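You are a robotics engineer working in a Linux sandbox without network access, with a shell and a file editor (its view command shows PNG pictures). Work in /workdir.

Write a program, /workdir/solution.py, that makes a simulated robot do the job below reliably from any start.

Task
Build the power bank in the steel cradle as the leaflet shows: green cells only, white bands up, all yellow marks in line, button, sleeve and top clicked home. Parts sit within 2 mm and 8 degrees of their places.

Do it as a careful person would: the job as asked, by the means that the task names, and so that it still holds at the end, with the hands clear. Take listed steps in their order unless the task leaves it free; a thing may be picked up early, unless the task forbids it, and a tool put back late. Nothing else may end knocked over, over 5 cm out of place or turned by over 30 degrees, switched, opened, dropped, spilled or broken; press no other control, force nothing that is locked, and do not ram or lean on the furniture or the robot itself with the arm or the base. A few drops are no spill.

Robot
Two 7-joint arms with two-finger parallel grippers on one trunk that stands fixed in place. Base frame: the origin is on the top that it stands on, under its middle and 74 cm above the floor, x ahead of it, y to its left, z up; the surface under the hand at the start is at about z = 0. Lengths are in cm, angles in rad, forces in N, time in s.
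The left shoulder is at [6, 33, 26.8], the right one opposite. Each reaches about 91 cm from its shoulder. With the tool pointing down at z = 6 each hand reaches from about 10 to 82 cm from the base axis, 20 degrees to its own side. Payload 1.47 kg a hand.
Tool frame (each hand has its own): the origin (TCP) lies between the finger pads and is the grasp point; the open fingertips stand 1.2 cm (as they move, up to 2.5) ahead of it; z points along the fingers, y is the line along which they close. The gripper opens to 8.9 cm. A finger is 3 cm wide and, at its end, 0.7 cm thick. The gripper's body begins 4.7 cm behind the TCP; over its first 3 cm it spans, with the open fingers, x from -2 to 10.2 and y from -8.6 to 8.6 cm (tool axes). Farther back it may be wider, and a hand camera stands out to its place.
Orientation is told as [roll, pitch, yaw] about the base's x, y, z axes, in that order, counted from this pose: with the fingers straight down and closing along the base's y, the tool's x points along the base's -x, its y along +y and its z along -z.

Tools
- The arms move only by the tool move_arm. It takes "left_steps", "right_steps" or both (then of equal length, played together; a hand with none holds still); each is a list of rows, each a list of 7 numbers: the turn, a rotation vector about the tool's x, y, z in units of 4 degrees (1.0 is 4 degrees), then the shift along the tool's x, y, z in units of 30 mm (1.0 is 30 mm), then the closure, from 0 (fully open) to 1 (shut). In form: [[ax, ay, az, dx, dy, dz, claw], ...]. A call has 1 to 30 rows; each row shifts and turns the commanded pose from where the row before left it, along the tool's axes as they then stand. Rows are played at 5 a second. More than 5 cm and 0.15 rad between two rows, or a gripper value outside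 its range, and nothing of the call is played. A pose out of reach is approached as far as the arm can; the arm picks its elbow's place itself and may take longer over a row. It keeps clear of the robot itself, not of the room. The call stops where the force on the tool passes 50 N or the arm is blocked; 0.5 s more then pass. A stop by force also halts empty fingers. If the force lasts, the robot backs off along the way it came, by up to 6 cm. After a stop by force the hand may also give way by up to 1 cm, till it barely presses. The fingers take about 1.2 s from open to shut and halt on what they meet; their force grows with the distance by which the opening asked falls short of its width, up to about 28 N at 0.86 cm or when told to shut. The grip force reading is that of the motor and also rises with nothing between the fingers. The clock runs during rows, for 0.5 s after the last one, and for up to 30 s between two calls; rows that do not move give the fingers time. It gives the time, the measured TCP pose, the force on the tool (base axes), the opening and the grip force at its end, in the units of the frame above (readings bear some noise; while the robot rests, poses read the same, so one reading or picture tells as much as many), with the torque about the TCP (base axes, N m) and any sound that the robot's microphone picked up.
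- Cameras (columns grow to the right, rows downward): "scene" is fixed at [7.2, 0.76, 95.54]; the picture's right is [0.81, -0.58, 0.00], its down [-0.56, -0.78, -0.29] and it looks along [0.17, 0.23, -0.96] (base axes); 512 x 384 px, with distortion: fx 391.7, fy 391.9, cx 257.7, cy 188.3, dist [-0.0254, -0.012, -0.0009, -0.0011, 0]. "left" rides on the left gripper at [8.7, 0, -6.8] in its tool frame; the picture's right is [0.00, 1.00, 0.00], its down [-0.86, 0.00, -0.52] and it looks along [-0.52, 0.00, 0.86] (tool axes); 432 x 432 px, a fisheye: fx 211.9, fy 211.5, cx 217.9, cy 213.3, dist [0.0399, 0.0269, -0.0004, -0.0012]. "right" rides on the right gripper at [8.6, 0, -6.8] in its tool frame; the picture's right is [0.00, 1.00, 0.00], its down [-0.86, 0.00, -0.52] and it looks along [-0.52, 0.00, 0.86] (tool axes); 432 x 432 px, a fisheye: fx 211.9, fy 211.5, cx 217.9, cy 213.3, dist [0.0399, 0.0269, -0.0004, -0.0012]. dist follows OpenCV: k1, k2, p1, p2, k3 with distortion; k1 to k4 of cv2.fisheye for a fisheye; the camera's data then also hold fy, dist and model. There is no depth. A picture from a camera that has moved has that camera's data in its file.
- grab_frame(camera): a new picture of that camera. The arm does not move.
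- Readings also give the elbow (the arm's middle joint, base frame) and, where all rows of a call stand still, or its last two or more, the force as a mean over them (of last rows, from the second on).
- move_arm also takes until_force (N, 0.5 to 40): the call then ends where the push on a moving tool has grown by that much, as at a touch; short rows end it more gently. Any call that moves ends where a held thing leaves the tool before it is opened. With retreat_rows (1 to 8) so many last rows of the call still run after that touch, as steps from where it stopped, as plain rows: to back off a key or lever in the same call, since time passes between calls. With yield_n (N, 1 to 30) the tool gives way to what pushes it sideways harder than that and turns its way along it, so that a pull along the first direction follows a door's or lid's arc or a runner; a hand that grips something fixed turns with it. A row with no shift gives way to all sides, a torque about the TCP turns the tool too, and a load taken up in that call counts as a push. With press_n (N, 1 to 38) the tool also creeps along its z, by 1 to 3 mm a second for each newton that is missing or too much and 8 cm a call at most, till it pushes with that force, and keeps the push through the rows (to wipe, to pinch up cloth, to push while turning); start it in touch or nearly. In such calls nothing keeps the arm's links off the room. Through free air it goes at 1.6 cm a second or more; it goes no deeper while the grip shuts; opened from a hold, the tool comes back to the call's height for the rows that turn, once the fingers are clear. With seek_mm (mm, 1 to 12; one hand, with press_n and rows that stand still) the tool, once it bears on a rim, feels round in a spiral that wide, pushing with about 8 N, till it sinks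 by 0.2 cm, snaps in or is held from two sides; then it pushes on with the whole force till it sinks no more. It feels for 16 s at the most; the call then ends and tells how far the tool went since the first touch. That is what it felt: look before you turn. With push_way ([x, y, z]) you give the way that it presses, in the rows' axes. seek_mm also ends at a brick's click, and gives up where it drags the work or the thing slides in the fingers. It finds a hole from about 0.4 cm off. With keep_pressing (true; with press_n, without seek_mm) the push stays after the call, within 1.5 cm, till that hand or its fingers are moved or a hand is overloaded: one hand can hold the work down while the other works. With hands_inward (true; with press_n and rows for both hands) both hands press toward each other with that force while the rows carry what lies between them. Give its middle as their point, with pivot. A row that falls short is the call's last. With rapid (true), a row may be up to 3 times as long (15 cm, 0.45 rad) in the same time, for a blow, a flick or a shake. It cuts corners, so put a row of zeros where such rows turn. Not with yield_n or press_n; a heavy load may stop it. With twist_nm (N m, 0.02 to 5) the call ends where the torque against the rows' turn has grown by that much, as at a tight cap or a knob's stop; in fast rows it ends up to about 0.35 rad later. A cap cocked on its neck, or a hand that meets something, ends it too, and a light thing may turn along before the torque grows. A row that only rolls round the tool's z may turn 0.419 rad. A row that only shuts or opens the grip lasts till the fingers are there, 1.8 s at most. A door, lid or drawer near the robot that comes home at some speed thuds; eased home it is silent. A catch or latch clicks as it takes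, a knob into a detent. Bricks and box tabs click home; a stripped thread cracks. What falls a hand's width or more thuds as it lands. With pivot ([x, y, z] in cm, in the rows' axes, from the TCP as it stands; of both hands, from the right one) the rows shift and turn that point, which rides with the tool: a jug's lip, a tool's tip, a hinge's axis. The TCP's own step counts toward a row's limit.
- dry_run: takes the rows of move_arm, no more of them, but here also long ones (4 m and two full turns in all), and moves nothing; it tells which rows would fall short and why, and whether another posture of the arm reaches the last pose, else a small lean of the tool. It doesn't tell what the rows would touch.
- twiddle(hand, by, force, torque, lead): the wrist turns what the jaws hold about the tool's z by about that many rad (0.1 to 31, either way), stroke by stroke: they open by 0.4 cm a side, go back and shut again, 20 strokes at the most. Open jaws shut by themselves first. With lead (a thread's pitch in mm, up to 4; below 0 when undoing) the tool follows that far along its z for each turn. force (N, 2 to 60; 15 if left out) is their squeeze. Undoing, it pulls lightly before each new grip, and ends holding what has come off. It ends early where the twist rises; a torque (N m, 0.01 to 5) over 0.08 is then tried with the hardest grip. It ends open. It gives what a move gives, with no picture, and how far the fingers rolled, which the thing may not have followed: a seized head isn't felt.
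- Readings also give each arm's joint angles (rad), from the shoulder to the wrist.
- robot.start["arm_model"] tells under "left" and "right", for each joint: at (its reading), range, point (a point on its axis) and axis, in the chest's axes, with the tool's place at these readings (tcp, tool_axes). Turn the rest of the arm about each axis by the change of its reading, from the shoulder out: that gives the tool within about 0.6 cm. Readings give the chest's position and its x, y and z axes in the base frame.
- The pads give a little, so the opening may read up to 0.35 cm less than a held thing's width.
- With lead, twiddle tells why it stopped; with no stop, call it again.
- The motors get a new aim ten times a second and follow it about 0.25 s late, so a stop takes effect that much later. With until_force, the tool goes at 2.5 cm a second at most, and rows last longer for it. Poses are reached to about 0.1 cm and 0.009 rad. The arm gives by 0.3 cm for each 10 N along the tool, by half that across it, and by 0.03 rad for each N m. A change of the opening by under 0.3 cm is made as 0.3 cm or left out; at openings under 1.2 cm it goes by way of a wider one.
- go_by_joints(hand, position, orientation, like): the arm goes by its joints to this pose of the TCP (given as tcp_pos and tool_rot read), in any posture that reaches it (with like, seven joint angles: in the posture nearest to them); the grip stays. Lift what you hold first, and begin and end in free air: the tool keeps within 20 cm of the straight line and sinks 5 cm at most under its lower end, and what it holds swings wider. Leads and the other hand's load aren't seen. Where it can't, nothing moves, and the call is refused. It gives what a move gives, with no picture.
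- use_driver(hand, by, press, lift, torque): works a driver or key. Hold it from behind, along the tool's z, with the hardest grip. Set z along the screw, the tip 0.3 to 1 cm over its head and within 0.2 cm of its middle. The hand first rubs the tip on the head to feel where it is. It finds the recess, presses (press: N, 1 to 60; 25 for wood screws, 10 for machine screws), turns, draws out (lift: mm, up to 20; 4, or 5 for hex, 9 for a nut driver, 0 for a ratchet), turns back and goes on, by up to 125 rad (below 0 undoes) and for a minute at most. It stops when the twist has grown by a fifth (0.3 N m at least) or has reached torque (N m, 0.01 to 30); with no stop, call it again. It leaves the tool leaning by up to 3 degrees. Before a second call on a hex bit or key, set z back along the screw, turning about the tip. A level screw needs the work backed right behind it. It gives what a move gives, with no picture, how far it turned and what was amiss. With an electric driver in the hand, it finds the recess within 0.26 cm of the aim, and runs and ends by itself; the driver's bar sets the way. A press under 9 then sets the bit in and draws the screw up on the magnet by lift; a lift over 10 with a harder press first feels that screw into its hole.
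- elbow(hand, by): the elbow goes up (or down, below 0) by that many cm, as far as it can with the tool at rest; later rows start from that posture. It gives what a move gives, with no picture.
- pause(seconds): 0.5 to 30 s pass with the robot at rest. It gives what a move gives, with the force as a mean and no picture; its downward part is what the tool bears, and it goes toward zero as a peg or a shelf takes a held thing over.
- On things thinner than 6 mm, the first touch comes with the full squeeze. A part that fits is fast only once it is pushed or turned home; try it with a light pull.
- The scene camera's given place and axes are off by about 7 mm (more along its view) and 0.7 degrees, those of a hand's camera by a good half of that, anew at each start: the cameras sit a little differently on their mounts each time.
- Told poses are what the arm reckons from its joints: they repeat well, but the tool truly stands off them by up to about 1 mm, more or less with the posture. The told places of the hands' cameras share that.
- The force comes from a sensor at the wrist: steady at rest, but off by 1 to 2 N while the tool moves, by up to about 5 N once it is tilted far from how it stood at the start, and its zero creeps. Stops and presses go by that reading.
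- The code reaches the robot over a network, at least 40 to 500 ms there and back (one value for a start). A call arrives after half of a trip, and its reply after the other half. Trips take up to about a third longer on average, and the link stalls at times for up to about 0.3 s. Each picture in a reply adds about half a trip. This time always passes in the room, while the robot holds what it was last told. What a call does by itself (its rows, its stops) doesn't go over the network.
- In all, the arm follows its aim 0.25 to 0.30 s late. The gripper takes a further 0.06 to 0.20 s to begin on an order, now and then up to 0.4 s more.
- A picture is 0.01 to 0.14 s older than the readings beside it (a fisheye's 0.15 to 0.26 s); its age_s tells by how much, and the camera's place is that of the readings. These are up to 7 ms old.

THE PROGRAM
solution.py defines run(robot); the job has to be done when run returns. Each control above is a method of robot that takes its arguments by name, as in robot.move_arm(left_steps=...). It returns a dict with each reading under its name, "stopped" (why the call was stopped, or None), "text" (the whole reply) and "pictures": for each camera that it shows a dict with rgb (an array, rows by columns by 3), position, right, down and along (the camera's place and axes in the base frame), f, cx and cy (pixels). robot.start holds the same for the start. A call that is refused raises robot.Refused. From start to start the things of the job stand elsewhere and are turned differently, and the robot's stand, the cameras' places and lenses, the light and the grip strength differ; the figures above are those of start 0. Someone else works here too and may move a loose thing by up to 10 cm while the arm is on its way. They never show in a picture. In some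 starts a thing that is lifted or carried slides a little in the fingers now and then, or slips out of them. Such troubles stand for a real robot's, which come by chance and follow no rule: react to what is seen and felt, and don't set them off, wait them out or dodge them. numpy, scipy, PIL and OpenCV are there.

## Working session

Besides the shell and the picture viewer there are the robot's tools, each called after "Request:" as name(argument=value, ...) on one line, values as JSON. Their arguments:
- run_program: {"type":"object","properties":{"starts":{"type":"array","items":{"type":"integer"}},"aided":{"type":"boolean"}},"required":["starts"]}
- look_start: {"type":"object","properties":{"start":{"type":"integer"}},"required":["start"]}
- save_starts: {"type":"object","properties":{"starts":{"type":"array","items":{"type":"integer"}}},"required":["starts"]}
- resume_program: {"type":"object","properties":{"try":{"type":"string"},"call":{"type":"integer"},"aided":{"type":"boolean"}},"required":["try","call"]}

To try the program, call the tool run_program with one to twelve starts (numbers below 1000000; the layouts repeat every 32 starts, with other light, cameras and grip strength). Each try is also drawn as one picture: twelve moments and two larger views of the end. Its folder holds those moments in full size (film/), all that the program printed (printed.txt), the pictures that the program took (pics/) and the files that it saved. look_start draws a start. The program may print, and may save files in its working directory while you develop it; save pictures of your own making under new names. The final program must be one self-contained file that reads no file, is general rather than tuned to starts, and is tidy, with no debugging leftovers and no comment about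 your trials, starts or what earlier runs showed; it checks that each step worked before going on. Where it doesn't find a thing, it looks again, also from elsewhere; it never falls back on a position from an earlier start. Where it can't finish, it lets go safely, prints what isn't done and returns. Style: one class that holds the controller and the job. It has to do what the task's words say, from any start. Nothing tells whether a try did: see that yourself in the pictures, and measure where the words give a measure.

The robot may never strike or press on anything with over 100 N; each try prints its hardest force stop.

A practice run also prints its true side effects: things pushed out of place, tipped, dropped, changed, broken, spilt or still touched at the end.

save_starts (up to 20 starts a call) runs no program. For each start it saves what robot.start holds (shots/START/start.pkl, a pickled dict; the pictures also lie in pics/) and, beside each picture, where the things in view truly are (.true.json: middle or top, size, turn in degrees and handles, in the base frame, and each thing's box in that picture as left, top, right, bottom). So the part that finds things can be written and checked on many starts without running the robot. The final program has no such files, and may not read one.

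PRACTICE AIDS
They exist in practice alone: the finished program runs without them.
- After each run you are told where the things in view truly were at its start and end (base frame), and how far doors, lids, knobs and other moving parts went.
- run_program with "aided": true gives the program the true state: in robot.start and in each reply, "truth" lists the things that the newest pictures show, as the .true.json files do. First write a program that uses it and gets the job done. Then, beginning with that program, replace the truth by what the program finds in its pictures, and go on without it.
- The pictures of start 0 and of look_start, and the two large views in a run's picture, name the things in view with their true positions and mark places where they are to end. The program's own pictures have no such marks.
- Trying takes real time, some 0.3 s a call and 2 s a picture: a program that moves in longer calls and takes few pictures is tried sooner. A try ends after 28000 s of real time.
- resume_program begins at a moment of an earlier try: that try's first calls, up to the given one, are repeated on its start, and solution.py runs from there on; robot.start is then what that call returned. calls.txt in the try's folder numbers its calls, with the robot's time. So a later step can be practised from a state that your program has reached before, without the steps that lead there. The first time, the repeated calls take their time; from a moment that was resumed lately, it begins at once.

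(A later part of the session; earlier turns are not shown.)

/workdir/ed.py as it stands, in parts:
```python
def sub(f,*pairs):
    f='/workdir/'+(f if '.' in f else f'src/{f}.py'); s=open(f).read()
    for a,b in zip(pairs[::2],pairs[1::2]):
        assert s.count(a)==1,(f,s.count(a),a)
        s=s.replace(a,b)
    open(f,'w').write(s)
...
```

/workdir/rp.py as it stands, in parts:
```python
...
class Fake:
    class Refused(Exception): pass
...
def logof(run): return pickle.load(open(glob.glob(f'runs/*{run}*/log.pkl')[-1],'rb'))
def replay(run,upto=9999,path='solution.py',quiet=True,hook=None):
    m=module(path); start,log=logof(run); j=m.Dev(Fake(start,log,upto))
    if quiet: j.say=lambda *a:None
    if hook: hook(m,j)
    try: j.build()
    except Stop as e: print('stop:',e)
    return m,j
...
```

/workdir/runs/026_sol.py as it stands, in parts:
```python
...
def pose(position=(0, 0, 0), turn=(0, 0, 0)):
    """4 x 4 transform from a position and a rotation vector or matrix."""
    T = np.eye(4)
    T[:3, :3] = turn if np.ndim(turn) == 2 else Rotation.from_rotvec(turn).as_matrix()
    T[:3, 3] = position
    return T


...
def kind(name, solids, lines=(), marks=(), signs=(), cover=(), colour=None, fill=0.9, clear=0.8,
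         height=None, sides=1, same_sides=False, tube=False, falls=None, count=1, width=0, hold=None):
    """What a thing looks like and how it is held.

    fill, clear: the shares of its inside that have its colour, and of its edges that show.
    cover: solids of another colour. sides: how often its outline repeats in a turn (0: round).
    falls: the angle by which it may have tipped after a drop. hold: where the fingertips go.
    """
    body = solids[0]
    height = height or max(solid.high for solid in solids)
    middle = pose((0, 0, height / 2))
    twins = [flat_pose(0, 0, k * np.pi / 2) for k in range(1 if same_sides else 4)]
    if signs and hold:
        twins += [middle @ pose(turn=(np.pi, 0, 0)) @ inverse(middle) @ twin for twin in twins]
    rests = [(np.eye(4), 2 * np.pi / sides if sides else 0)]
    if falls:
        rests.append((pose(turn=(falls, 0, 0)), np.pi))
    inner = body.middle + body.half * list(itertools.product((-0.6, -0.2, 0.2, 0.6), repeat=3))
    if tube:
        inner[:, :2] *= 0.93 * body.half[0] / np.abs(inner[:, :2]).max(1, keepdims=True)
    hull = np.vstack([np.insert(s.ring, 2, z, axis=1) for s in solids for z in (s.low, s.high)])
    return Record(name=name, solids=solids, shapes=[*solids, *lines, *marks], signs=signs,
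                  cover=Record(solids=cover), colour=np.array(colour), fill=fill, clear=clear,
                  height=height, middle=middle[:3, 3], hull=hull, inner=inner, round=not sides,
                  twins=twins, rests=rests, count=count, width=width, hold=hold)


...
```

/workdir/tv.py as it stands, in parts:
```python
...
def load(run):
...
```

```bash
cd /workdir; ls runs | tail -20; for r in 2029 2033; do f=$(ls -d runs/026*$r*); grep -n -E "board" $f/dev.txt | head -14 | cut -c1-220; head -5 $f/calls.txt | cut -c1-150; done; cat t_flip.py mkflip.py cover.py mk.py
```

```text
024_start1
024_start20
024_start9
025_sol.py
025_start2016
025_start2018
025_start2022
025_start2034
025_start2036
025_start2046
026_sol.py
026_start2021
026_start2024
026_start2028
026_start2029
026_start2033
026_start2037
026_start2039
026_start2040
026_start2047
167:[510 t1344 p104]   turning left board err [ 0.06  0.06 -0.05] 1.2 tilt 0/0 lean 0 -> 0 w 1.5 worth -1.1 room 1.0 q5 -2.3 cpu 10.9
168:[510 t1344 p104]   turning NONE right board err [ 0.06  0.06 -0.05] 1.2 tilt 0/0 [-11.65 -13.53   0.75] cpu 2.9
169:[510 t1344 p104] == take left board err [ 0.06  0.06 -0.05] 1.2 tilt 0/0 [-11.65 -13.53   0.75] cost 5.7 room 1.0 tries 0
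171:[534 t1413 p108]   held s0.79 [-0.   -0.04 -0.01] [0.01 0.06 0.17] board err [-0.04  0.06 -0.04] -0.1 tilt 0/0
174:[539 t1435 p108] LOSE board [-6.19 15.04  9.73] 0 board err [ 5.4  28.64  8.93] 25.1 tilt 37/0
175:Setback: the board slipped out of the fingers.
177:[551 t1457 p109] look_for 91 True [-7.11  6.93 14.98] lack ['board'] n 4 cpu 7.1
178:[555 t1470 p110] look_for 87 True [-4.09 -1.03 15.04] lack ['board'] n 4 cpu 6.0
179:[558 t1478 p111] look_for 47 True [ 7.7  -6.75 14.98] lack ['board'] n 4 cpu 4.6
180:[561 t1487 p112] LOSE board [-0.34  9.25  0.75] 1 board err [-0.05  0.03 -0.06] -0.5 tilt 0/180
181:[561 t1487 p112] look_for 44 True [-0.32  9.31 15.05] lack ['board'] n 4 cpu 4.6
182:[564 t1495 p113] look_for 67 True [ 6.9   6.99 15.04] lack ['board'] n 4 cpu 3.7
183:[568 t1504 p114] LOSE board [-0.37  9.22  0.75] 1 board err [-0.09  0.   -0.06] 179.7 tilt 0/180
184:[568 t1504 p114] look_for 55 True [-10.03  -4.04  15.01] lack ['board'] n 4 cpu 2.9
1 14.3 s go_by_joints
2 16.6 s go_by_joints
3 24.3 s go_by_joints
4 25.6 s pause
5 25.8 s grab_frame
2:[8 t24 p2] look_for 348 True [-8.32 -8.2  15.04] lack ['shell', 'cell', 'cap', 'board', 'button', 'sleeve'] n 8 cpu 8.2
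61:[214 t503 p47]   turning left board err [-0.12 -0.06 -0.05] 0.2 tilt 0/0 lean -10 -> -10 w 1.5 worth -1.6 room 1.6 q5 2.5 cpu 34.1
62:[214 t503 p47]   turning right board err [-0.12 -0.06 -0.05] 0.2 tilt 0/0 lean -10 -> -10 w 1.5 worth -3.5 room -0.0 q5 -0.4 cpu 5.5
63:[214 t503 p47] == take left board err [-0.12 -0.06 -0.05] 0.2 tilt 0/0 [ 12.25 -12.96   0.75] cost 4.3 room 1.6 tries 0
65:[233 t567 p51]   held s0.73 [ 0.01 -0.1   0.01] [ 0.02 -0.1  -0.26] board err [-0.12  0.08 -0.05] -0.0 tilt 0/0
69:[238 t585 p51] LOSE board [0.52 8.25 9.99] 0 board err [-11.79  21.13   9.18] -47.1 tilt 44/0
70:Setback: the board slipped out of the fingers.
71:[244 t595 p52] look_for 150 True [10.59  6.86 14.99] lack ['board'] n 4 cpu 6.0
72:[248 t606 p53] look_for 134 True [-6.19 -9.2  14.98] lack ['board'] n 4 cpu 6.7
73:[252 t620 p54] look_for 96 True [ -7.06 -32.18  14.98] lack ['board'] n 4 cpu 10.4
74:[256 t632 p55] look_for 62 True [-11.34   4.59  14.97] lack ['board'] n 4 cpu 5.7
76:[261 t644 p56] LOSE board [ 3.36 13.55  0.75] 1 board err [-0.04 -0.19 -0.05] 89.7 tilt 0/180
77:[261 t644 p56] look_for 43 True [18.44 12.98 15.01] lack ['board'] n 4 cpu 5.0
78:[264 t652 p57] look_for 62 True [-0.43  1.84 15.01] lack ['board'] n 4 cpu 5.7
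1 4.9 s go_by_joints
2 6.1 s pause
3 6.2 s grab_frame
4 13.4 s go_by_joints
5 14.7 s go_by_joints
class Flip(Dev):
    force_turn=0
    def righting_turns(self,thing,closing):
        if not self.force_turn: return super().righting_turns(thing,closing)
        return {self.force_turn,-self.force_turn} if abs(closing@thing.pose[:3,2])<0.5 else set()
    def level_closings(self,thing):
        if self.force_turn and thing.kind is BOARD:
            aim=apply(thing.pose,(0,0,0.4)); return [(s*w,3.8,aim,0) for w in thing.pose[:3,:2].T for s in (1,-1)]
        return super().level_closings(thing)
    def sabotage(self,step,turns):
        for turn in turns:
            for attempt in range(4):
                try:
                    self.check_hold(); self.rise()
                    if not self.held:
                        thing=self.find(step.kind); self.force_turn=turn
                        try: g=self.turning_grip(thing)
                        finally: self.force_turn=0
                        if not g or not g.turn: self.say('SAB none',step.kind.name); break
                        for _ in range(4-self.views_taken[self.hand]):
                            self.look_for(np.array([self.middle(t)+t.kind.height*UP for t in self.loose]),np.ones(len(self.loose)))
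                        self.failed_grips.append(g.goal); self.take(thing,g)
                    self.prospect=lambda *a:1
                    try: self.put_down(step)
                    finally: del self.prospect
                    self.tumbled.add(step.kind.name); self.say('SAB done',step.kind.name,turn); break
                except Setback as e: self.say('SAB setback',e)
    def take(self,thing,grip):
        if grip.tries and not self.force_turn:
            self.say('SAB RECOVERED',self.err(thing)); raise StopIteration
        super().take(thing,grip)
    def carry_out(self,step):
        if abs(self.stack[0].pose[0,3]-27.6)<2: T=dict(button=[])
        elif any(t['name']=='steel cradle' for t in self.robot.start['truth']): T=dict(cap=[1.92],button=[1.1],top=[1.92])
        else: T=dict(board=[1.92],button=[1.1,1.1],top=[1.92])
        if step.kind.name in T:
            self.sabotage(step,T[step.kind.name])
            try: super().carry_out(step)
            except StopIteration: pass
            except Setback as e: self.say('SAB FAILED',e); self.withdraw(step); self.change_hands()
    def seat_of(self,step): return self.stack[0].pose@step.seat
    def stack_top(self): return 10
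Dev=Flip
import os,sys
os.system('python3 mk.py'); s=open('solution.py').read()
s=s.replace("            if way not in can_put:\n","            grip.turn=option.turn\n            if way not in can_put:\n")
s=s.replace('for _ in range(40):\n            try','for _ in range(10):\n            try')
open('solution.py','w').write(s+'\n'+open('t_flip.py').read())
"""offline planning harness"""
import rp,pickle,sys,time,numpy as np
from lay import things
m=rp.module(); globals().update({k:v for k,v in vars(m).items() if not k.startswith('__')})
KN={k.name:k for k in PARTS}
def cradle_of(s):
    T=things(s)
    for t in T:
        if t['name']=='steel cradle': return flat_pose(*t['centre'][:2],np.radians(t['yaw']))
    t=[t for t in T if t['name']=='bench meter'][0]
    return flat_pose(*t['centre'][:2],np.radians(t['yaw']))@flat_pose(-40.5,-13.5)
class Sim(m.PowerBankBuilder):
    def put(s,q,hand=None):
        h=hand or s.hand; T=s.tools_at(q,h)[0]
        s.state[h+'_joint angles']=list(q); s.state[h+'_tcp_pos']=T[:3,3]; s.state[h+'_tool_rot']=Rotation.from_matrix(T[:3,:3]@TOOL_DOWN).as_euler('xyz')
    def travel(s,goal,world):
        if s.routes and s.route(s.joints(),goal,world) is None: raise Setback('no route')
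        s.put(goal)
def setup(s,routes=False,parts=True):
    j=Sim(rp.Fake(pickle.load(open(f'shots/{s}/start.pkl','rb')),[],0)); j.routes=routes
    C=cradle_of(s); j.stack=[Record(kind=CRADLE,pose=C,seat=np.eye(4),sightings=[])]
    T=things(s); lf=[t for t in T if 'leaflet' in t['name']]
    j.fixtures=[Record(kind=BENCH,pose=C),Record(kind=LEAFLET,pose=C@flat_pose(0,15.5)@LEAFLET_LEAN)]
    j.loose=[Record(kind=KN[m.NAMES[t['name']]],pose=flat_pose(*t['centre'][:2],np.radians(t['yaw'])),sightings=[]) for t in T if parts and m.NAMES.get(t['name']) in KN]
    patches=j.ground(3.0).reshape(-1,3); x,y,_=apply(inverse(C),patches).T
    j.patches=patches[((y<15)|(x>22))&(np.maximum(abs(x),abs(y))>5)&((abs(x-18)>2.5)|(abs(y+3.5)>11))]; j.unseen=np.zeros(len(j.patches))
    j.hand=max(j.arms,key=lambda h:np.linalg.norm(j.arms[h].foot-C[:3,3]))
    j.arms[j.hand].rest=j.plan_rest(); j.change_hands(); j.arms[j.hand].rest=j.plan_rest()
    j.views_taken={'left':9,'right':9}
    return j
def L(j,p): return apply(inverse(j.stack[0].pose),p)
def desc(g,t):
    T=t.pose@g.tool; return '%s lean %.0f room %.1f q5 %.1f worth %.1f'%(g.hand,np.degrees(np.arcsin(T[2,0])),g.room,g.plan.posture[4],g.worth)
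def play(j,t,st,out):
    j.find=lambda k:t
    def take(thing,g):
        j.go(g.plan); j.g=g
        j.loose=[x for x in j.loose if x is not thing]
        j.held=Record(kind=thing.kind,width=g.width,in_hand=inverse(g.tool)@g.spin,stand=g.stand,tries=g.tries)
    j.take=take
    def pull(thing,g): j.go(g.plan); j.g=g; thing.pose=pose(g.pull)@thing.pose
    j.pull=pull
    def feel(goal,*a):
        q=j.joints()[None]; T=j.tool()
        for u in np.linspace(0,1,5): q,_=j.follow(q,pose(T[:3,3]*(1-u)+u*goal[:3,3],goal[:3,:3]))
        j.put(q[0])
    j.feel_down=feel; j.set_fingers=j.call=j.look=lambda *a,**k:None; j.rise=lambda *a:feel(pose(8.5*UP)@j.tool())
    def lose(h,*a): j.new=h
    j.lose=lose; h0=j.hand
    for n in range(4):
        t0=time.time(); r='%s at %s base %s:'%(t.kind.name,L(j,t.pose[:3,3])[:2],t.pose[:2,3])
        try:
            j.fetch(st); g=j.g
            if g.pull is not None: out.append(r+' PULL '+desc(g,t)+str(g.pull)); continue
            if n or not g.tries or g.hand!=h0 or g.room<0.8: out.append(r+(' direct ' if g.tries else ' MOVE ')+desc(g,t)+' %.0fs'%(time.time()-t0))
            if g.tries:
                j.go(j.plan_seating(st,j.held,j.joints())); j.held=None; return
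            j.others(); j.put_down(st); t=j.new; t.pose[2,3]+=0.5; j.loose.append(t); j.find=lambda k:t
        except Setback as e: out.append(r+' FAIL '+str(e)); j.held=None; j.loose=[x for x in j.loose if x is not t]; return
if __name__=='__main__':
  for s in map(int,sys.argv[1:]):
    j=setup(s,True); t0=time.time(); out=[]
    for st in STEPS:
        c=[t for t in j.loose if t.kind is st.kind]
        if c: play(j,c[0],st,out)
        else: out.append('unseen '+st.kind.name)
        j.stack.append(Record(kind=st.kind,pose=j.seat_of(st),seat=st.seat,sightings=[]))
    print(s,j.stack[0].pose[:2,3],'%.0fs'%(time.time()-t0),'rests',*[j.tools_at(j.arms[h].rest,h)[0][:3,3] for h in j.arms],*['\n    '+o for o in out],flush=True)
import sys
s=''.join(open(f'src/{n}.py').read() for n in ('m0','m0b','m0c','init','m1','m2','m3','m4','m5'))
open('solution.py','w').write(s+open(sys.argv[1] if len(sys.argv)>1 else 'dev.py').read())
```

```bash
cd /workdir; cat src/m0.py src/m0b.py src/m2.py
```

```text
"""Builds the power bank in the steel cradle, going by the hand cameras, force and sound.

Wire models of the cradle and the parts are fitted to the pictures, which also corrects the
cameras' mounts. Each part is taken, measured in the fingers, lowered in by touch, clicked home
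where it has to be, and looked at again. A part that was moved or dropped is searched for, and
one that lies badly is first turned upright or brought to a free spot. Lengths are in cm.
"""
import itertools
from contextlib import suppress
from types import SimpleNamespace as Record

import cv2
import numpy as np
from scipy.spatial.transform import Rotation

UP = np.array([0.0, 0.0, 1.0])
TOOL_DOWN = np.diag([-1.0, 1.0, -1.0])
FULL_OPENING = 8.88
OTHER = {"left": "right", "right": "left"}

# Capsules of the left arm standing upright (link, from, to, radius); the right arm mirrors it.
ARM_CAPSULES = [
    (0, (0, 0, 3), (0, 0, 26.8), 5.0), (1, (0, 0, 26.8), (0, -6, 26.8), 4.8),
    (2, (0, -8, 26.8), (0, -8, 36.5), 4.7), (2, (0, -8, 36.5), (0, 0, 36.5), 4.7),
    (2, (0, 0, 36.5), (0, 0, 44), 4.7), (3, (0, 0, 45), (5.25, -3, 56.1), 4.5),
    (3, (5.25, -3, 56.1), (5.25, 5, 56.1), 4.4), (4, (5.25, 7.5, 56.1), (-2.5, 7.5, 64), 4.3),
    (4, (-2.5, 7.5, 64), (-2.5, 0, 64), 4.3), (4, (-2.5, 0, 64), (-2.5, 0, 71), 4.2),
    (5, (-2.5, 0, 72), (-2.5, 0, 76), 4.0), (5, (-2.5, 0, 76), (-2.5, 6, 85), 3.2),
    (5, (-2.5, 6, 85), (-2.5, 6, 90.4), 3.6), (6, (-2.5, 4.5, 90.4), (-2.5, -2, 90.4), 4.2),
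    (6, (-2.5, -2, 90.4), (-10.1, 0, 88.5), 4.2), (6, (-10.1, 0, 88.5), (-10.1, 0, 101), 4.0)]
MAST_CAPSULES = [((0, 0, 2), (0, 0, 4), 5.0), ((-8, 0, 10), (7, 0, 10), 2.6),
                 ((2, 0, 10), (-15.5, 0, 68), 2.5), ((-17, 0, 72), (-17, 0, 83), 7.0)]
# The zone round an arm's foot, with its flange and plugs, that the robot keeps its hands out of.
FOOT_CAPSULES = [((1.7, 0, 5.5), (-2.7, 0, 5.5), 6.1), ((0.9, 0, 10), (-2.2, 0, 10), 6.0),
                 ((0.9, 0, 15), (-0.9, 0, 15), 5.9)]


def pose(position=(0, 0, 0), turn=(0, 0, 0)):
    """4 x 4 transform from a position and a rotation vector or matrix."""
    T = np.eye(4)
    T[:3, :3] = turn if np.ndim(turn) == 2 else Rotation.from_rotvec(turn).as_matrix()
    T[:3, 3] = position
    return T


def flat_pose(x, y, yaw=0.0, z=0.0):
    return pose((x, y, z), (0, 0, yaw))


def inverse(T):
    return pose(-T[:3, :3].T @ T[:3, 3], T[:3, :3].T)


def apply(T, points):
    return np.asarray(points, float) @ T[:3, :3].T + T[:3, 3]


def turn_between(A, B):
    """Rotation vector that takes pose A's axes to B's, in A's axes."""
    return Rotation.from_matrix(A[:3, :3].T @ B[:3, :3]).as_rotvec()


def yaw_of(T):
    return np.arctan2(T[1, 0], T[0, 0])


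def wrap(angle):
    return (angle + np.pi) % (2 * np.pi) - np.pi


def spin(axis, angles):
    """Rotation matrices about one axis for an array of angles."""
    K = np.cross(np.eye(3), axis)
    a = np.asarray(angles)[..., None, None]
    return np.eye(3) + np.sin(a) * K + (1 - np.cos(a)) * (K @ K)


def beads(start, end, radius):
    """A capsule as a row of spheres [x, y, z, radius]."""
    count = int(np.linalg.norm(np.subtract(end, start)) / (0.8 * radius)) + 2
    return np.column_stack([np.linspace(start, end, count), np.full(count, radius)])


def tip_ahead(opening):
    """How far the fingertips stand ahead of the TCP; the fingers swing on 5.5 cm links."""
    return np.sqrt(5.5 ** 2 - (opening / 2 - 0.9) ** 2) - 2.94


class Setback(Exception):
    """A step did not work out; the message says what was seen or felt."""


def prism(x, y, low, high, half_x, half_y=None, corner=0.0):
    """An upright solid whose outline is a rounded rectangle, with points along that outline."""
    half = np.array([half_x, half_y or half_x])
    angles = np.concatenate([np.linspace(0, np.pi / 2, 10) + k * np.pi / 2 for k in range(4)])
    quarter = np.repeat([(1, 1), (-1, 1), (-1, -1), (1, -1)], 10, axis=0)
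    ring = (x, y) + quarter * (half - corner) + corner * np.c_[np.cos(angles), np.sin(angles)]
    closed = np.vstack([ring, ring[:1]])
    run = np.r_[0, np.cumsum(np.linalg.norm(np.diff(closed, axis=0), axis=1))]
    count = int(np.clip(run[-1] / 0.25, 12, 90))
    spots = (np.arange(count) + 0.5) * run[-1] / count
    outline, ahead = (np.column_stack([np.interp(s, run, axis) for axis in closed.T])
                      for s in (spots, spots + 0.01))
    sides = np.c_[np.cos(np.arange(16) * np.pi / 8), np.sin(np.arange(16) * np.pi / 8)]
    return Record(middle=np.array([x, y, (low + high) / 2]), half=np.r_[half, (high - low) / 2],
                  low=low, high=high, ring=ring, outline=outline, along=(ahead - outline) / 0.01,
                  normals=np.vstack([np.c_[sides, np.zeros(16)], UP, -UP]),
                  limits=np.r_[(sides @ ring.T).max(1), high, -low])


def disc(x, y, low, high, radius):
    return prism(x, y, low, high, radius, corner=radius)


def flat(x, y, z, half_x, half_y=None, corner=0.0):
    """An outline drawn on a level face."""
    return prism(x, y, z, z, half_x, half_y, corner)



    # ------------------------------------------------------------------ pictures

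    def view_of(self, picture, hand):
        """A hand camera's picture, with what the fits need to know of it."""
        axes = np.transpose([picture["right"], picture["down"], picture["along"]])
        rgb = cv2.GaussianBlur(picture["rgb"].astype(np.float32), (0, 0), 0.7)
        robot = np.vstack([self.body_spheres("left"), self.body_spheres("right"),
                           *(beads(*capsule) for capsule in MAST_CAPSULES)])
        robot = robot[np.linalg.norm(robot[:, :3] - picture["position"], axis=1) > robot[:, 3] + 2]
        view = Record(hand=hand, rgb=rgb, size=np.array(rgb.shape[1::-1]), robot=robot,
                      lens=picture["dist"],
                      told=pose(picture["position"], Rotation.from_matrix(axes).as_matrix()),
                      focal=np.array([picture["f"], picture["fy"]]),
                      middle=np.array([picture["cx"], picture["cy"]]))
        gx, gy = cv2.Sobel(rgb, -1, 1, 0) / 8, cv2.Sobel(rgb, -1, 0, 1) / 8
        slopes = np.array([np.linalg.norm(gx * np.cos(a) + gy * np.sin(a), axis=2)
                           for a in np.arange(8, dtype=np.float32) * np.float32(np.pi / 8)])
        usual = cv2.GaussianBlur(slopes.max(0), (0, 0), 2.5) + 2 * np.median(slopes.max(0))
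        view.edges = np.clip((slopes - np.roll(slopes, 4, 0)) / usual, 0, 1).astype(np.float16)
        return view

    def camera(self, view):
        return view.told @ self.mounts[view.hand]

    def project(self, view, points):
        """Pixels of points given in the base frame."""
        local = apply(inverse(self.camera(view)), points)
        radius = np.linalg.norm(local[..., :2], axis=-1) + 1e-9
        angle = np.arctan2(radius, local[..., 2])
        bent = angle * np.polyval([*view.lens[::-1], 1], angle ** 2)
        return view.middle + view.focal * local[..., :2] * (bent / radius)[..., None]

    @staticmethod
    def sample(image, pixels):
        """An image's values between its pixels."""
        pixels = np.clip(pixels, 0, np.array(image.shape[1::-1]) - 1.001)
        x, y = np.moveaxis(pixels.astype(int), -1, 0)
        u, v = np.moveaxis(pixels % 1, -1, 0).reshape(2, *x.shape, *[1] * (image.ndim - 2))
        return ((1 - v) * ((1 - u) * image[y, x] + u * image[y, x + 1])
                + v * ((1 - u) * image[y + 1, x] + u * image[y + 1, x + 1]))

    def in_sight(self, view, points, things, margin=-0.04):
        """Which points lie in the picture, hidden neither by the robot nor by those things."""
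        eye, pixels = self.camera(view)[:3, 3], self.project(view, points)
        seen = ((pixels > 4) & (pixels < view.size - 5)).all(1)
        angles = (pixels - view.middle) / view.focal
        seen &= (np.linalg.norm(angles, axis=1) < 1.12) & (angles[:, 1] < 0.62)  # lens rim, palm
        ways, centres = points[seen] - eye, view.robot[:, :3] - eye
        dots, squares = ways @ centres.T, (ways ** 2).sum(1, keepdims=True)
        share = np.clip(dots / squares, 0, 1)
        gaps = (centres ** 2).sum(1) - 2 * share * dots + share ** 2 * squares
        clear = (gaps > (1.12 * view.robot[:, 3] + 0.06) ** 2).all(1)
        for thing in things:
            into = inverse(thing.pose)
            for solid in thing.kind.solids:
                outside = solid.normals @ apply(into, eye) - solid.limits - margin
                rates = ways @ (solid.normals @ into[:3, :3]).T + 1e-12
                enter = np.where(rates < 0, -outside / rates, 0).max(1)
                clear &= enter > np.where(rates > 0, -outside / rates, 1).min(1)
        seen[seen] = clear
        return seen

    def edges_of(self, view, thing):
        """Points on a thing's edges as this view has them, and the way each edge runs."""
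        eye, kind = apply(inverse(thing.pose), self.camera(view)[:3, 3]), thing.kind
        points, ways = [], []
        for shape in kind.shapes:
            for z in {shape.high, shape.low if shape.half[2] > 0.1 else shape.high}:
                points.append(np.insert(shape.outline, 2, z, axis=1))
                ways.append(np.insert(shape.along, 2, 0, axis=1))
            heights = np.arange(shape.low + 0.15, shape.high - 0.1, 0.25)
            bearing = np.angle((shape.ring - eye[:2]) @ [1, 1j] / ((shape.middle - eye) @ [1, 1j, 0]))
            if np.ptp(bearing) < 2.5:
                for side in shape.ring[[bearing.argmin(), bearing.argmax()]]:
                    points.append(np.c_[np.tile(side, (len(heights), 1)), heights])
                    ways.append(np.tile(UP, (len(heights), 1)))
        return apply(thing.pose, np.vstack(points)), np.vstack(ways) @ thing.pose[:3, :3].T

    def shown_edges(self, view, things, others):
        """The visible edge points of things, and the direction across each edge in the picture."""
        points, ways = (np.vstack(x) for x in zip(*(self.edges_of(view, t) for t in things)))
        seen = self.in_sight(view, points, [*things, *others])
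        points, ways = points[seen], ways[seen]
        across = (self.project(view, points + 0.01 * ways) - self.project(view, points))[:, ::-1]
        return points, across * [1, -1] / (np.linalg.norm(across, axis=1, keepdims=True) + 1e-12)

    def pixel_rates(self, view, points, frame):
        """How the pixels of points change as the points shift along and turn about a frame."""
        pixels, axes = self.project(view, points), frame[:3, :3].T
        moves = [*axes, *(np.cross(axis, points - frame[:3, 3]) for axis in axes)]
        return np.stack([self.project(view, points + 1e-4 * m) - pixels for m in moves], -1) / 1e-4

    def find_edges(self, view, pixels, across, reach):
        """How far across from each pixel the picture has an edge, and how clear that is (0..1)."""
        steps = np.arange(-4, 4.1, 0.5)
        spots = pixels[:, None] + steps[:, None] * across[:, None]
        along = across[:, None, ::-1] * [1, -1]
        profile = sum(self.sample(view.rgb, spots + k * along) for k in (-1.2, 0, 1.2)) / 3
        slope = np.linalg.norm(profile[:, 2:] - profile[:, :-2], axis=2)
        before, at, after = slope[:, :-2], slope[:, 1:-1], slope[:, 2:]
        peaks = (at > before) & (at >= after) & (at > 0.3 * slope.max(1, keepdims=True))
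        offsets = steps[2:-2] + 0.25 * (after - before) / np.maximum(2 * at - before - after, 1e-6)
        best = (peaks * at * np.exp(-0.5 * (offsets / reach) ** 2)).argmax(1)
        chosen = np.arange(len(pixels)), best
        found = peaks[chosen]
        return np.where(found, offsets[chosen], 0), found * np.clip(at[chosen] / 8 - 0.4, 0, 1)

    def fit(self, view, things, frame, spread, others=()):
        """Moves things as one, about a frame and within a spread, till their edges fit the view.

        Returns the move, the share of edge points that the picture bears out, and those points.
        """
        total, prior = np.zeros(6), np.diag(1 / np.square(spread))
        for reach in (2.0, 1.5, 1.0, 1.0, 0.8):
            move = frame @ pose(total[:3], total[3:]) @ inverse(frame)
            moved = [Record(kind=t.kind, pose=move @ t.pose) for t in things]
            points, across = self.shown_edges(view, moved, others)
            if len(points) < 10:
                return None
            pixels = self.project(view, points)
            offsets, clear = self.find_edges(view, pixels, across, reach)
            rates = np.einsum("ni,nij->nj", across, self.pixel_rates(view, points, move @ frame))
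            step, left = np.zeros(6), offsets
            for _ in range(3):
                weights = clear / (1 + (1.5 * left / reach) ** 2) ** 2
                normal = rates.T * weights @ rates
                step = np.linalg.solve(normal + prior, rates.T * weights @ offsets - prior @ total)
                left = offsets - rates @ step
            total += step
        move = frame @ pose(total[:3], total[3:]) @ inverse(frame)
        return Record(view=view, move=move, change=total, across=across, weights=weights,
                      pixels=pixels + offsets[:, None] * across, count=len(points),
                      points=apply(inverse(moved[0].pose), points),
                      support=np.mean(np.minimum(2 * clear, 1) * (np.abs(left) < 0.8)))

    def adjust(self, things):
        """Corrects the cameras' mounts and the things' places so that all sightings agree."""
        hands = list(self.mounts)
        size = 6 * len(hands) + 3 * len(things)
        for scale in (3.0, 1.5, 0.8, 0.6):
            normal, pull = 1e-3 * np.eye(size), np.zeros(size)
            for i, mount in enumerate(self.mounts.values()):
                own = np.arange(6 * i, 6 * i + 6)
                normal[own, own] = 1 / MOUNT_SPREAD ** 2
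                pull[own] = -np.r_[mount[:3, 3], turn_between(np.eye(4), mount)] / MOUNT_SPREAD ** 2
            for i, thing in enumerate(things):
                for seen in thing.sightings:
                    view, points = seen.view, apply(thing.pose, seen.points)
                    offsets = ((seen.pixels - self.project(view, points)) * seen.across).sum(1)
                    rates = np.concatenate([
                        -self.pixel_rates(view, points, self.camera(view)),
                        self.pixel_rates(view, points, pose(thing.pose[:3, 3]))[..., [0, 1, 5]]], 2)
                    rates = np.einsum("ni,nij->nj", seen.across, rates)
                    weights = seen.weights / (1 + (offsets / scale) ** 2) * min(1, 60 / seen.count)
                    own = np.r_[6 * hands.index(view.hand) + np.arange(6),
                                6 * len(hands) + 3 * i + np.arange(3)]
                    normal[np.ix_(own, own)] += rates.T * weights @ rates
                    pull[own] += rates.T * weights @ offsets
            step = np.linalg.solve(normal, pull)
            for hand, change in zip(hands, step[:6 * len(hands)].reshape(-1, 6)):
                self.mounts[hand] = self.mounts[hand] @ pose(change[:3], change[3:])
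            for thing, (x, y, yaw) in zip(things, step[6 * len(hands):].reshape(-1, 3)):
                turned = flat_pose(0, 0, yaw * (not thing.kind.round or thing.pose[2, 2] ** 2 < 0.5))
                thing.pose = pose(thing.pose[:3, 3] + (x, y, 0), (turned @ thing.pose)[:3, :3])
```

```bash
cd /workdir; cp -r src src_v26; cat ed.py; python3 - <<'E'
from ed import *
sub('m0c',"    if signs and hold:\n","    if signs and hold and not cover:\n",
 "rests.append((pose(turn=(falls, 0, 0)), np.pi))","rests.append((pose(turn=(falls, 0, 0)), 2 * np.pi if cover else np.pi))")
E
cat > t_resume.py <<'E'

_run=run
class Joined:
    def __init__(s,robot):
        import pickle,glob,json
        s.real=robot; s.Refused=robot.Refused; s.i=0
        t=robot.start['t']
        for name,k in json.load(open('/workdir/resume.json')):
            start,log=pickle.load(open(glob.glob(f'/workdir/runs/*{name}*/log.pkl')[-1],'rb'))
            done=[i for i,e in enumerate(log) if e[2] is not None]
            r=log[done[k-1]][2]
            if np.allclose(r['left_tcp_pos'],robot.start['left_tcp_pos'],atol=.3) and np.allclose(r['right_tcp_pos'],robot.start['right_tcp_pos'],atol=.3):
                s.start,s.log=start,log[:done[k-1]+1]; return
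        raise RuntimeError('no log fits')
    def __getattr__(s,name):
        def f(**a):
            if s.i>=len(s.log): return getattr(s.real,name)(**a)
            c,b,r=s.log[s.i]; s.i+=1
            if c!=name: raise RuntimeError(f'diverged at {s.i}: {name} vs {c}')
            if r is None: raise s.Refused('refused')
            return r
        return f
def run(robot): _run(Joined(robot))
E
python3 mk.py; sed -n 236,246p runs/026_start2033/calls.txt; wc -l runs/026_start2033/calls.txt; python3 - <<'E'
import rp
s,log=rp.logof('026_start2033'); d=[e for e in log if e[2] is not None]; print(len(log),len(d)); print([(i+1,d[i][0],d[i][2]['t']) for i in range(235,246)])
E
```

```text
def sub(f,*pairs):
    f='/workdir/'+(f if '.' in f else f'src/{f}.py'); s=open(f).read()
    for a,b in zip(pairs[::2],pairs[1::2]):
        assert s.count(a)==1,(f,s.count(a),a)
        s=s.replace(a,b)
    open(f,'w').write(s)
def between(f,a,b,new):
    f='/workdir/'+(f if '.' in f else f'src/{f}.py'); s=open(f).read(); i=s.index(a); k=s.index(b,i+1) if b else len(s)
    open(f,'w').write(s[:i]+new+s[k:])
236 580.9 s go_by_joints
237 582.5 s go_by_joints
238 585.1 s pause
239 587.2 s move_arm
240 588.1 s move_arm
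241 591.7 s go_by_joints
242 593.4 s go_by_joints
243 594.6 s pause
244 594.7 s grab_frame
245 603.6 s go_by_joints
246 604.8 s go_by_joints
593 runs/026_start2033/calls.txt
594 593Traceback (most recent call last):
  File "<stdin>", line 2, in <module>
KeyError: 't'
```

```bash
cd /workdir; cat src/m1.py
```

```text
    # ------------------------------------------------------------------ the link to the robot

    def call(self, control, **arguments):
        reply = getattr(self.robot, control)(**arguments)
        self.state.update(reply)
        self.clicks += "snap" in reply["text"]
        return reply

    def reading(self, name, hand=None):
        return np.array(self.state[f"{hand or self.hand}_{name}"], float)

    def joints(self, hand=None):
        return self.reading("joint angles", hand)

    def tool(self, hand=None):
        turn = Rotation.from_euler("xyz", self.reading("tool_rot", hand)).as_matrix()
        return pose(self.reading("tcp_pos", hand), turn @ TOOL_DOWN)

    def opening(self, hand=None):
        return float(np.clip(self.reading("opening", hand), 0, FULL_OPENING))

    def rows(self, goal, step=2.0):
        """Rows of move_arm for the straight line from the tool's pose to the goal."""
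        here = self.tool()
        turn, shift = turn_between(here, goal), goal[:3, 3] - here[:3, 3]
        count = int(min(29, max(np.linalg.norm(shift) / step, np.linalg.norm(turn) / 0.1))) + 1
        rows = []
        for i in range(count):
            axes = here[:3, :3] @ Rotation.from_rotvec(turn * i / count).as_matrix()
            row = [*np.degrees(turn / count) / 4, *axes.T @ shift / count / 3, self.claw[self.hand]]
            rows.append([float(value) for value in row])
        return rows

    def play(self, rows, **options):
        return self.call("move_arm", **{f"{self.hand}_steps": rows}, **options)

    def still(self, count):
        return [[0.0] * 6 + [self.claw[self.hand]] for _ in range(count)]

    def line(self, goal, step=2.0, **options):
        return self.play(self.rows(goal, step), **options)

    def set_fingers(self, opening):
        self.claw[self.hand] = float(np.clip(1 - opening / FULL_OPENING, 0, 1))
        return self.play(self.still(2))

    # ------------------------------------------------------------------ kinematics

    def read_arm(self, hand):
        """The arm's joint axes, tool pose and body with all joints at zero."""
        model = self.robot.start["arm_model"][hand]
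        chest = pose(self.state["chest position"], np.transpose(self.state["chest axes"]))
        arm = Record(limits=np.array(model["range"]), points=apply(chest, model["point"]),
                     axes=np.array(model["axis"]) @ chest[:3, :3].T,
                     tool=chest @ pose(model["tcp"], np.transpose(model["tool_axes"])),
                     usual=np.array(model["at"]), rest=None, trail=[], shunned=[])
        arm.limits[4] = np.clip(arm.limits[4], -FOREARM_ROLL, FOREARM_ROLL)
        arm.axes /= np.linalg.norm(arm.axes, axis=1)[:, None]
        links = self.links(arm, -np.array([model["at"]]))[0]
        arm.points = np.array([apply(T, p) for T, p in zip(links[1:], arm.points)])
        arm.axes = np.round([T[:3, :3] @ a for T, a in zip(links[1:], arm.axes)])
        arm.tool = links[7] @ arm.tool
        arm.tool[:3, :3] = np.round(arm.tool[:3, :3])
        arm.foot = arm.points[0] * [1, 1, 0]
        mirror = [1, np.sign(arm.foot[1]), 1]
        parts = [beads(arm.foot + np.multiply(a, mirror), arm.foot + np.multiply(b, mirror), r)
                 for _, a, b, r in ARM_CAPSULES]
        arm.spheres = np.vstack(parts)
        arm.link = np.repeat([capsule[0] for capsule in ARM_CAPSULES], [len(p) for p in parts])
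        return arm

    @staticmethod
    def links(arm, postures):
        """For each posture, the displacement of the foot and of each of the seven links."""
        moves = np.tile(np.eye(4), (len(postures), 8, 1, 1))
        for i, (axis, point) in enumerate(zip(arm.axes, arm.points)):
            joint = moves[:, i + 1].copy()
            joint[:, :3, :3] = spin(axis, postures[:, i])
            joint[:, :3, 3] = point - joint[:, :3, :3] @ point
            moves[:, i + 1] = moves[:, i] @ joint
        return moves

    def tools_at(self, postures, hand=None):
        arm = self.arms[hand or self.hand]
        return self.links(arm, np.atleast_2d(postures))[:, 7] @ arm.tool

    def postures_for(self, goal, last_joint=None):
        """Postures that put the tool at the goal, in closed form for many last joint angles."""
        arm = self.arms[self.hand]
        shoulder, elbow, wrist = arm.points[[0, 3, 5]]
        way = arm.axes[0, 2]
        q7 = np.linspace(*arm.limits[6], 240) if last_joint is None else last_joint
        move = goal @ inverse(arm.tool)
        back = spin(arm.axes[6], -q7)
        R6 = move[:3, :3] @ back
        reach = shoulder - apply(move, back @ (wrist - arm.points[6]) + arm.points[6])
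        fore, upper = wrist - elbow, shoulder - elbow
        with np.errstate(invalid="ignore"):
            bend = (fore @ fore + upper @ upper - (reach ** 2).sum(1)) / 2
            bend = np.arccos(bend / np.linalg.norm(fore) / np.linalg.norm(upper))
            q4 = (np.arctan2(*upper[::2]) - np.arctan2(*fore[::2])) % (2 * np.pi) - bend
            u = np.einsum("nji,nj->ni", R6, reach)
            v = spin(arm.axes[3], -q4) @ upper - fore
            spread = np.arccos(v[:, 2] / np.hypot(u[:, 0], u[:, 2]))
        found = []
        for wrist_side, shoulder_side in itertools.product((1, -1), repeat=2):
            q6 = np.arctan2(-u[:, 0], u[:, 2]) + wrist_side * spread
            w = np.einsum("nij,nj->ni", spin(arm.axes[5], q6), u)
            q5 = way * (np.arctan2(v[:, 1], v[:, 0]) - np.arctan2(w[:, 1], w[:, 0]))
            R3 = R6 @ spin(arm.axes[5], -q6) @ spin(arm.axes[4], -q5) @ spin(arm.axes[3], -q4)
            q2 = shoulder_side * np.arccos(np.clip(R3[:, 2, 2], -1, 1))
            q1 = way * np.arctan2(shoulder_side * R3[:, 1, 2], shoulder_side * R3[:, 0, 2])
            q3 = way * np.arctan2(shoulder_side * R3[:, 2, 1], -shoulder_side * R3[:, 2, 0])
            found.append(np.column_stack([wrap(q1), q2, wrap(q3), q4, wrap(q5), wrap(q6), q7]))
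        found = np.vstack(found)
        return found[self.within_limits(found)]

    def within_limits(self, postures):
        low, high = self.arms[self.hand].limits.T
        return ((postures > low + 0.05) & (postures < high - 0.05)).all(1)

    def follow(self, postures, goal):
        """The postures after the least joint motion to a nearby goal, and which got there."""
        arm = self.arms[self.hand]
        postures = postures.copy()
        for _ in range(4):
            links = self.links(arm, postures)
            tools = links[:, 7] @ arm.tool
            turn = Rotation.from_matrix(goal[:3, :3] @ tools[:, :3, :3].transpose(0, 2, 1))
            error = np.hstack([(goal[:3, 3] - tools[:, :3, 3]) / 20, turn.as_rotvec()])
            axes = np.einsum("nijk,ik->nij", links[:, 1:, :3, :3], arm.axes)
            points = np.einsum("nijk,ik->nij", links[:, 1:, :3, :3], arm.points)
            lever = tools[:, None, :3, 3] - points - links[:, 1:, :3, 3]
            J = np.concatenate([np.cross(axes, lever) / 20, axes], 2)
            normal = J.transpose(0, 2, 1) @ J + 1e-3 * np.eye(6)
            postures += (J @ np.linalg.solve(normal, error[..., None]))[..., 0]
        return postures, (np.abs(error).max(1) < 3e-3) & self.within_limits(postures)

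    # ------------------------------------------------------------------ keeping clear

    @staticmethod
    def hand_spheres(opening):
        """The gripper and its camera as spheres in the tool frame, the finger pads last."""
        tip, pad = tip_ahead(opening), opening / 2
        body = [beads((0, -3, -6.9), (0, 3, -6.9), 2.3), beads((0, -2.5, -10), (0, 2.5, -10), 3.2),
                beads((2, 0, -12.5), (8, 0, -8.5), 1.5), [[9.4, 0, -8.0, 2.6]]]
        pads = []
        for side in (1, -1):
            knuckle = (0, side * (pad + 2.6), tip - 6.1)
            body.append(beads((0, side * 3.5, -9.1), knuckle, 1.6))
            body.append(beads(knuckle, (0, side * (pad + 1.1), tip - 4.4), 1.4))
            for back, r in ((0.3, 0.38), (0.9, 0.4), (1.6, 0.45), (2.4, 0.5), (3.2, 0.6)):
                pads.append(np.linspace((r - 1.55, side * (pad + r), tip - back, r),
                                        (1.55 - r, side * (pad + r), tip - back, r), 4))
        return np.vstack(body), np.vstack(pads)

    def body_spheres(self, hand, posture=None):
        """An arm and its gripper as spheres in the base frame, as it stands or in a posture."""
        arm = self.arms[hand]
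        links = self.links(arm, (self.joints(hand) if posture is None else posture)[None])[0]
        own = [[*apply(links[i], s[:3]), s[3]] for i, s in zip(arm.link, arm.spheres)]
        gripper = np.vstack(self.hand_spheres(self.opening(hand)))
        tool = self.tool(hand) if posture is None else links[7] @ arm.tool
        gripper[:, :3] = apply(tool, gripper[:, :3])
        return np.vstack([own, gripper])

    def surroundings(self, opening, ignore=(), load=None):
        """All that a clearance test needs: the moving spheres and the things in their way."""
        body, pads = self.hand_spheres(opening)
        fine = pads if load is None else np.vstack([pads, load])
        boxes = [(thing.pose @ pose(solid.middle), solid.half)
                 for thing in self.others(self.held, *ignore) for solid in thing.kind.solids]
        other = OTHER[self.hand]
        fixed = np.vstack([self.body_spheres(other, self.arms[other].rest),
                           *(beads(*capsule) for capsule in MAST_CAPSULES)])
        feet = np.vstack([beads(arm.foot + a, arm.foot + b, radius)
                          for arm in self.arms.values() for a, b, radius in FOOT_CAPSULES])
        moving = np.vstack([body, fine])
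        return Record(spheres=moving, fine=np.arange(len(moving)) >= len(body),
                      fixed=fixed, feet=feet,
                      into=np.reshape([inverse(T) for T, _ in boxes], (-1, 4, 4)),
                      half=np.reshape([half for _, half in boxes], (-1, 3)))

    @staticmethod
    def box_gaps(centres, world):
        """Distance from each point to the nearest box."""
        into = world.into[:, :3].astype(np.float32)
        local = centres.reshape(-1, 3).astype(np.float32) @ into[:, :, :3].reshape(-1, 3).T
        beyond = np.abs(local.reshape(len(local), len(into), 3) + into[:, :, 3]) - world.half.astype("f")
        np.maximum(beyond, 0, out=beyond)
        squares = np.einsum("nbk,nbk->nb", beyond, beyond).min(1, initial=1e4)
        return np.sqrt(squares).reshape(centres.shape[:-1])

    @staticmethod
    def sphere_gaps(a, a_radii, b, b_radii):
        """Least gap between two sets of spheres, for each posture."""
        square = ((a * a).sum(-1)[..., None] + (b * b).sum(-1)[..., None, :]
                  - 2 * a @ np.swapaxes(b, -1, -2))
        return (np.sqrt(np.maximum(square, 0)) - a_radii[:, None] - b_radii).min((-1, -2))

    def hand_room(self, tools, world):
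        """Spare room (cm) round the gripper and its load; below zero it is too close."""
        centres = world.spheres[:, :3] @ tools[:, :3, :3].transpose(0, 2, 1) + tools[:, None, :3, 3]
        gaps = self.box_gaps(centres, world)
        gaps = np.where(world.fine, gaps, np.minimum(gaps, centres[..., 2]))
        return (gaps - world.spheres[:, 3] - np.where(world.fine, 0.15, 0.5)).min(1)

    def handiness(self, postures, links):
        """How far (about cm) postures are from a low elbow, a wound-up shoulder or a raised tool."""
        arm = self.arms[self.hand]
        elbow = links[:, 4, 2] @ np.r_[arm.points[3], 1]
        tools = links[:, 7] @ arm.tool
        return np.min([elbow - np.interp(postures[:, 3], (1.0, 1.8), (33, 42)),
                       15 * (2.5 - np.abs(postures[:, 0] + postures[:, 2])),
                       30 * (-tools[:, 2, 2] - 0.1), tools[:, 0, 3] + 12], axis=0)

    def arm_room(self, postures, world):
        """Spare room (cm) between the arm and the room, the other arm and itself."""
        arm = self.arms[self.hand]
        links = self.links(arm, postures)
        tools = links[:, 7] @ arm.tool
        chosen = ~world.fine | (np.arange(len(world.fine)) % 3 == 0)
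        gripper = (world.spheres - np.outer(world.fine, (0, 0, 0, FINGER_LEEWAY)))[chosen]
        own = links[:, arm.link]
        centres = np.concatenate([
            (own[..., :3, :3] @ arm.spheres[:, :3, None])[..., 0] + own[..., :3, 3],
            gripper[:, :3] @ tools[:, :3, :3].transpose(0, 2, 1) + tools[:, None, :3, 3]], 1)
        radii = np.concatenate([arm.spheres[:, 3], gripper[:, 3]])
        link = np.concatenate([arm.link, np.full(len(gripper), 7)])
        swing = (link > 1) & (link < 7)
        gaps = np.minimum(self.box_gaps(centres[:, swing], world), centres[:, swing, 2] - 0.7)
        room = (gaps - radii[swing] - np.where(link[swing] < 5, ELBOW_GAP, WRIST_GAP)).min(1)
        room = np.minimum(room, self.handiness(postures, links))
        near = world.fixed[np.linalg.norm(world.fixed[:, :2] - arm.foot[:2], axis=1) < 85]
        for outer, fixed in ((link > 1, near), (link > 4, world.feet)):
            room = np.minimum(room, self.sphere_gaps(centres[:, outer], radii[outer],
                                                     fixed[:, :3], fixed[:, 3]) - 2.5)
        for outer, inner in ((link >= 6, link <= 3), (link == 5, link <= 2), (link == 7, link == 4),
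                             (link == 7, (link == 5) & (radii > 3.9)), (link == 3, link == 0)):
            room = np.minimum(room, self.sphere_gaps(centres[:, outer], radii[outer],
                                                     centres[:, inner], radii[inner]) - SELF_GAP)
        for shunned in arm.shunned:
            room = np.minimum(room, 20 * (np.abs((postures - shunned) * JOINT_WEIGHTS).max(1) - 0.15))
        return room

    def posture_along(self, way, world, near):
        """The roomiest handy posture at way[0] from which the tool can go that way, or None."""
        if self.hand_room(np.array(way), world).min() < 0:
            return None
        postures = self.postures_for(way[-1])
        effort = np.linalg.norm((postures - near) * JOINT_WEIGHTS, axis=1)
        postures = postures[np.argsort(effort)][:480:3]
        room = np.full(len(postures), 4.0)
        low, high = self.arms[self.hand].limits.T
        for goal in way[::-1]:
            if len(postures):
                before = postures
                postures, good = self.follow(before, goal)
                slack = 15 * np.minimum(postures - low, high - postures).min(1)
                room = np.minimum(np.minimum(room, slack), self.arm_room(postures, world))
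                good &= (room > LEAST_ROOM) & (np.abs(postures - before).max(1) < 0.4)
                postures, room = postures[good], room[good]
        if not len(postures):
            return None
        cost = (np.linalg.norm((postures - near) * JOINT_WEIGHTS, axis=1)
                + 2 * (1 - room / 4) ** 2 + 3 * np.maximum(0.5 - room, 0))
        return Record(posture=postures[cost.argmin()], cost=cost.min(), room=room[cost.argmin()])

    def route(self, start, goal, world):
        """Postures to pass through, by two trees grown toward each other; None if there is none."""
        def spare(postures):
            tools = self.tools_at(postures)
            lowest = (tools[:, 2, :3] @ world.spheres[:, :3].T + tools[:, 2, 3:] - world.spheres[:, 3]).min(1)
            lean = np.arccos(np.clip(-tools[:, 2, 2], -1, 1))
            return np.min([self.arm_room(postures, world), self.hand_room(tools, world) - 1.0,
                           lowest - CLEAR_HEIGHT + 1.0, 20 * (most_lean + 0.7 * freedom - lean),
                           highest + 35 * freedom - tools[:, 2, 3]], axis=0)

        ends, freedom = np.array([start, goal]), 0.0
        most_lean = np.arccos(np.clip(-self.tools_at(ends)[:, 2, 2], -1, 1)).max() + 0.35
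        highest = self.tools_at(ends)[:, 2, 3].max() + 8
        allowed = np.minimum(spare(ends), 0) - 0.05

        def free_share(a, b, slack=0.0):
            count = int(np.abs((b - a) * JOINT_WEIGHTS).max() / 0.03) + 2
            postures = np.linspace(a, b, count)
            away = np.abs((postures[:, None] - ends) * JOINT_WEIGHTS).max(2)
            needed = (allowed * np.clip(1.5 - away / 0.3, 0, 1)).min(1) - slack
            for first in range(0, count, 20):
                part = slice(first, first + 20)
                blocked = np.flatnonzero(spare(postures[part]) < needed[part])
                if len(blocked):
                    return max(first + blocked[0] - 2, 0) / (count - 1)
            return 1.0

        def grow(tree, target, slack=0.0):
            tips = np.array([branch[-1] for branch in tree])
            branch = tree[np.linalg.norm((tips - target) * JOINT_WEIGHTS, axis=1).argmin()]
            share = free_share(branch[-1], target, slack)
            if share > 0:
                branch = branch + [branch[-1] + share * (target - branch[-1])]
                tree.append(branch)
            return branch, share == 1

        low, high = self.arms[self.hand].limits.T
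        trees, path = ([[start]], [[goal]]), [start, goal]
        trail = self.arms[self.hand].trail[::-1]  # the way the arm came is tried early, and again later
        way_back = {**dict(zip(range(0, 22, 2), trail)), **dict(zip(range(400, 460, 2), trail))}
        if free_share(start, goal) == 1:
            return path
        for attempt in range(1500):
            freedom, tree, slack = min(1.0, attempt / 400), trees[attempt % 2], 0.0
            if attempt in way_back:
                target, slack = way_back[attempt], 0.6 * freedom
            elif attempt > 60 and attempt % 4 < 2:
                target = tree[self.random.integers(len(tree))][-1] + self.random.normal(0, 0.3, 7)
            else:
                target = start + self.random.uniform(-0.1, 1.1) * (goal - start)
                target += self.random.normal(0, min(0.08 + attempt / 100, 0.5 + freedom), 7)
            near, _ = grow(tree, np.clip(target, low + 0.06, high - 0.06), slack)
            far, met = grow(trees[1 - attempt % 2], near[-1])
            if met:
                path = (near + far[-2::-1])[::-1 if attempt % 2 else 1]
                break
        else:
            return None
        short = [path.pop(0)]
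        while path:
            last = next((i for i in range(len(path) - 1, 0, -1)
                         if free_share(short[-1], path[i]) == 1), 0)
            short.append(path[last])
            path = path[last + 1:]
        return short

    def move_joints(self, posture, halvings=2):
        """One short leg of a route; tells whether the arm has taken that posture."""
        T, before = self.tools_at(posture)[0], self.joints()
        angles = Rotation.from_matrix(T[:3, :3] @ TOOL_DOWN).as_euler("xyz")
        try:
            reply = self.call("go_by_joints", hand=self.hand, position=T[:3, 3].tolist(),
                              orientation=angles.tolist(), like=posture.tolist())
        except self.robot.Refused:
            if halvings:
                return all(self.move_joints(part, halvings - 1) for part in ((before + posture) / 2, posture))
            self.arms[self.hand].shunned.append(posture)
            return False
        self.arms[self.hand].trail.append(before)
        self.check_hold()
        if reply["stopped"] and "left the tool" not in reply["stopped"]:
            self.arms[self.hand].shunned.append(0.5 * (self.joints() + posture))
            self.move_joints(before)
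            return False
        off = self.joints() - posture
        if abs(posture[1]) < 0.15:  # with the upper arm upright, joints 1 and 3 share one axis
            off[[0, 2]] = off[0] + off[2]
        return not reply["stopped"] and np.abs(off).max() < 0.3

    def travel(self, goal, world):
        """Takes the arm to a posture by a free route, in short legs that keep to that route."""
        for _ in range(4):
            path = self.route(self.joints(), goal, world)
            if path is None:
                break
            legs = [np.linspace(a, b, int(np.abs((b - a) * JOINT_WEIGHTS).max() / 0.6) + 2)[1:]
                    for a, b in zip(path, path[1:])]
            if all(self.move_joints(posture) for posture in np.vstack(legs)):
                return
        self.arms[self.hand].shunned.append(goal)
        raise Setback("there is no free route for the arm")
```

```bash
cd /workdir; sed -i "/t=robot.start\['t'\]/d" t_resume.py; sed -n 537,541p runs/026_start2029/calls.txt; cat > tmp_rp.py <<'E'
import rp,sys,time
t0=time.time(); m,j=rp.replay(sys.argv[1],int(sys.argv[2])); print(sys.argv[1],j.ncall,'%.0fs'%(time.time()-t0),[(t.kind.name,len(t.sightings),round(t.pose[2,2],1)) for t in j.loose])
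E
(python3 tmp_rp.py 026_start2033 275 2>&1 | tail -4 | cut -c1-250) & (python3 tmp_rp.py 026_start2029 575 2>&1 | tail -4| cut -c1-250); wait
```

```text
537 1431.4 s go_by_joints
538 1432.5 s go_by_joints
539 1435.3 s pause
540 1437.5 s move_arm
541 1442.2 s go_by_joints
Setback: the board slipped out of the fingers.
stop: diverged at 251: go_by_joints vs pause
026_start2033 250 247s [('top', 8, np.float64(1.0)), ('button', 8, np.float64(1.0)), ('sleeve', 8, np.float64(1.0)), ('board', 2, np.float64(-1.0))]
Setback: the cap did not go in.
Setback: the board slipped out of the fingers.
stop: diverged at 558: go_by_joints vs pause
026_start2029 556 512s [('sleeve', 8, np.float64(1.0)), ('top', 8, np.float64(1.0)), ('button', 8, np.float64(1.0)), ('board', 2, np.float64(-1.0))]
```

```bash
cd /workdir; echo '[["026_start2033",239],["026_start2029",540]]' > resume.json; python3 mk.py; cat t_resume.py >> solution.py
```

```text
(no output)
```

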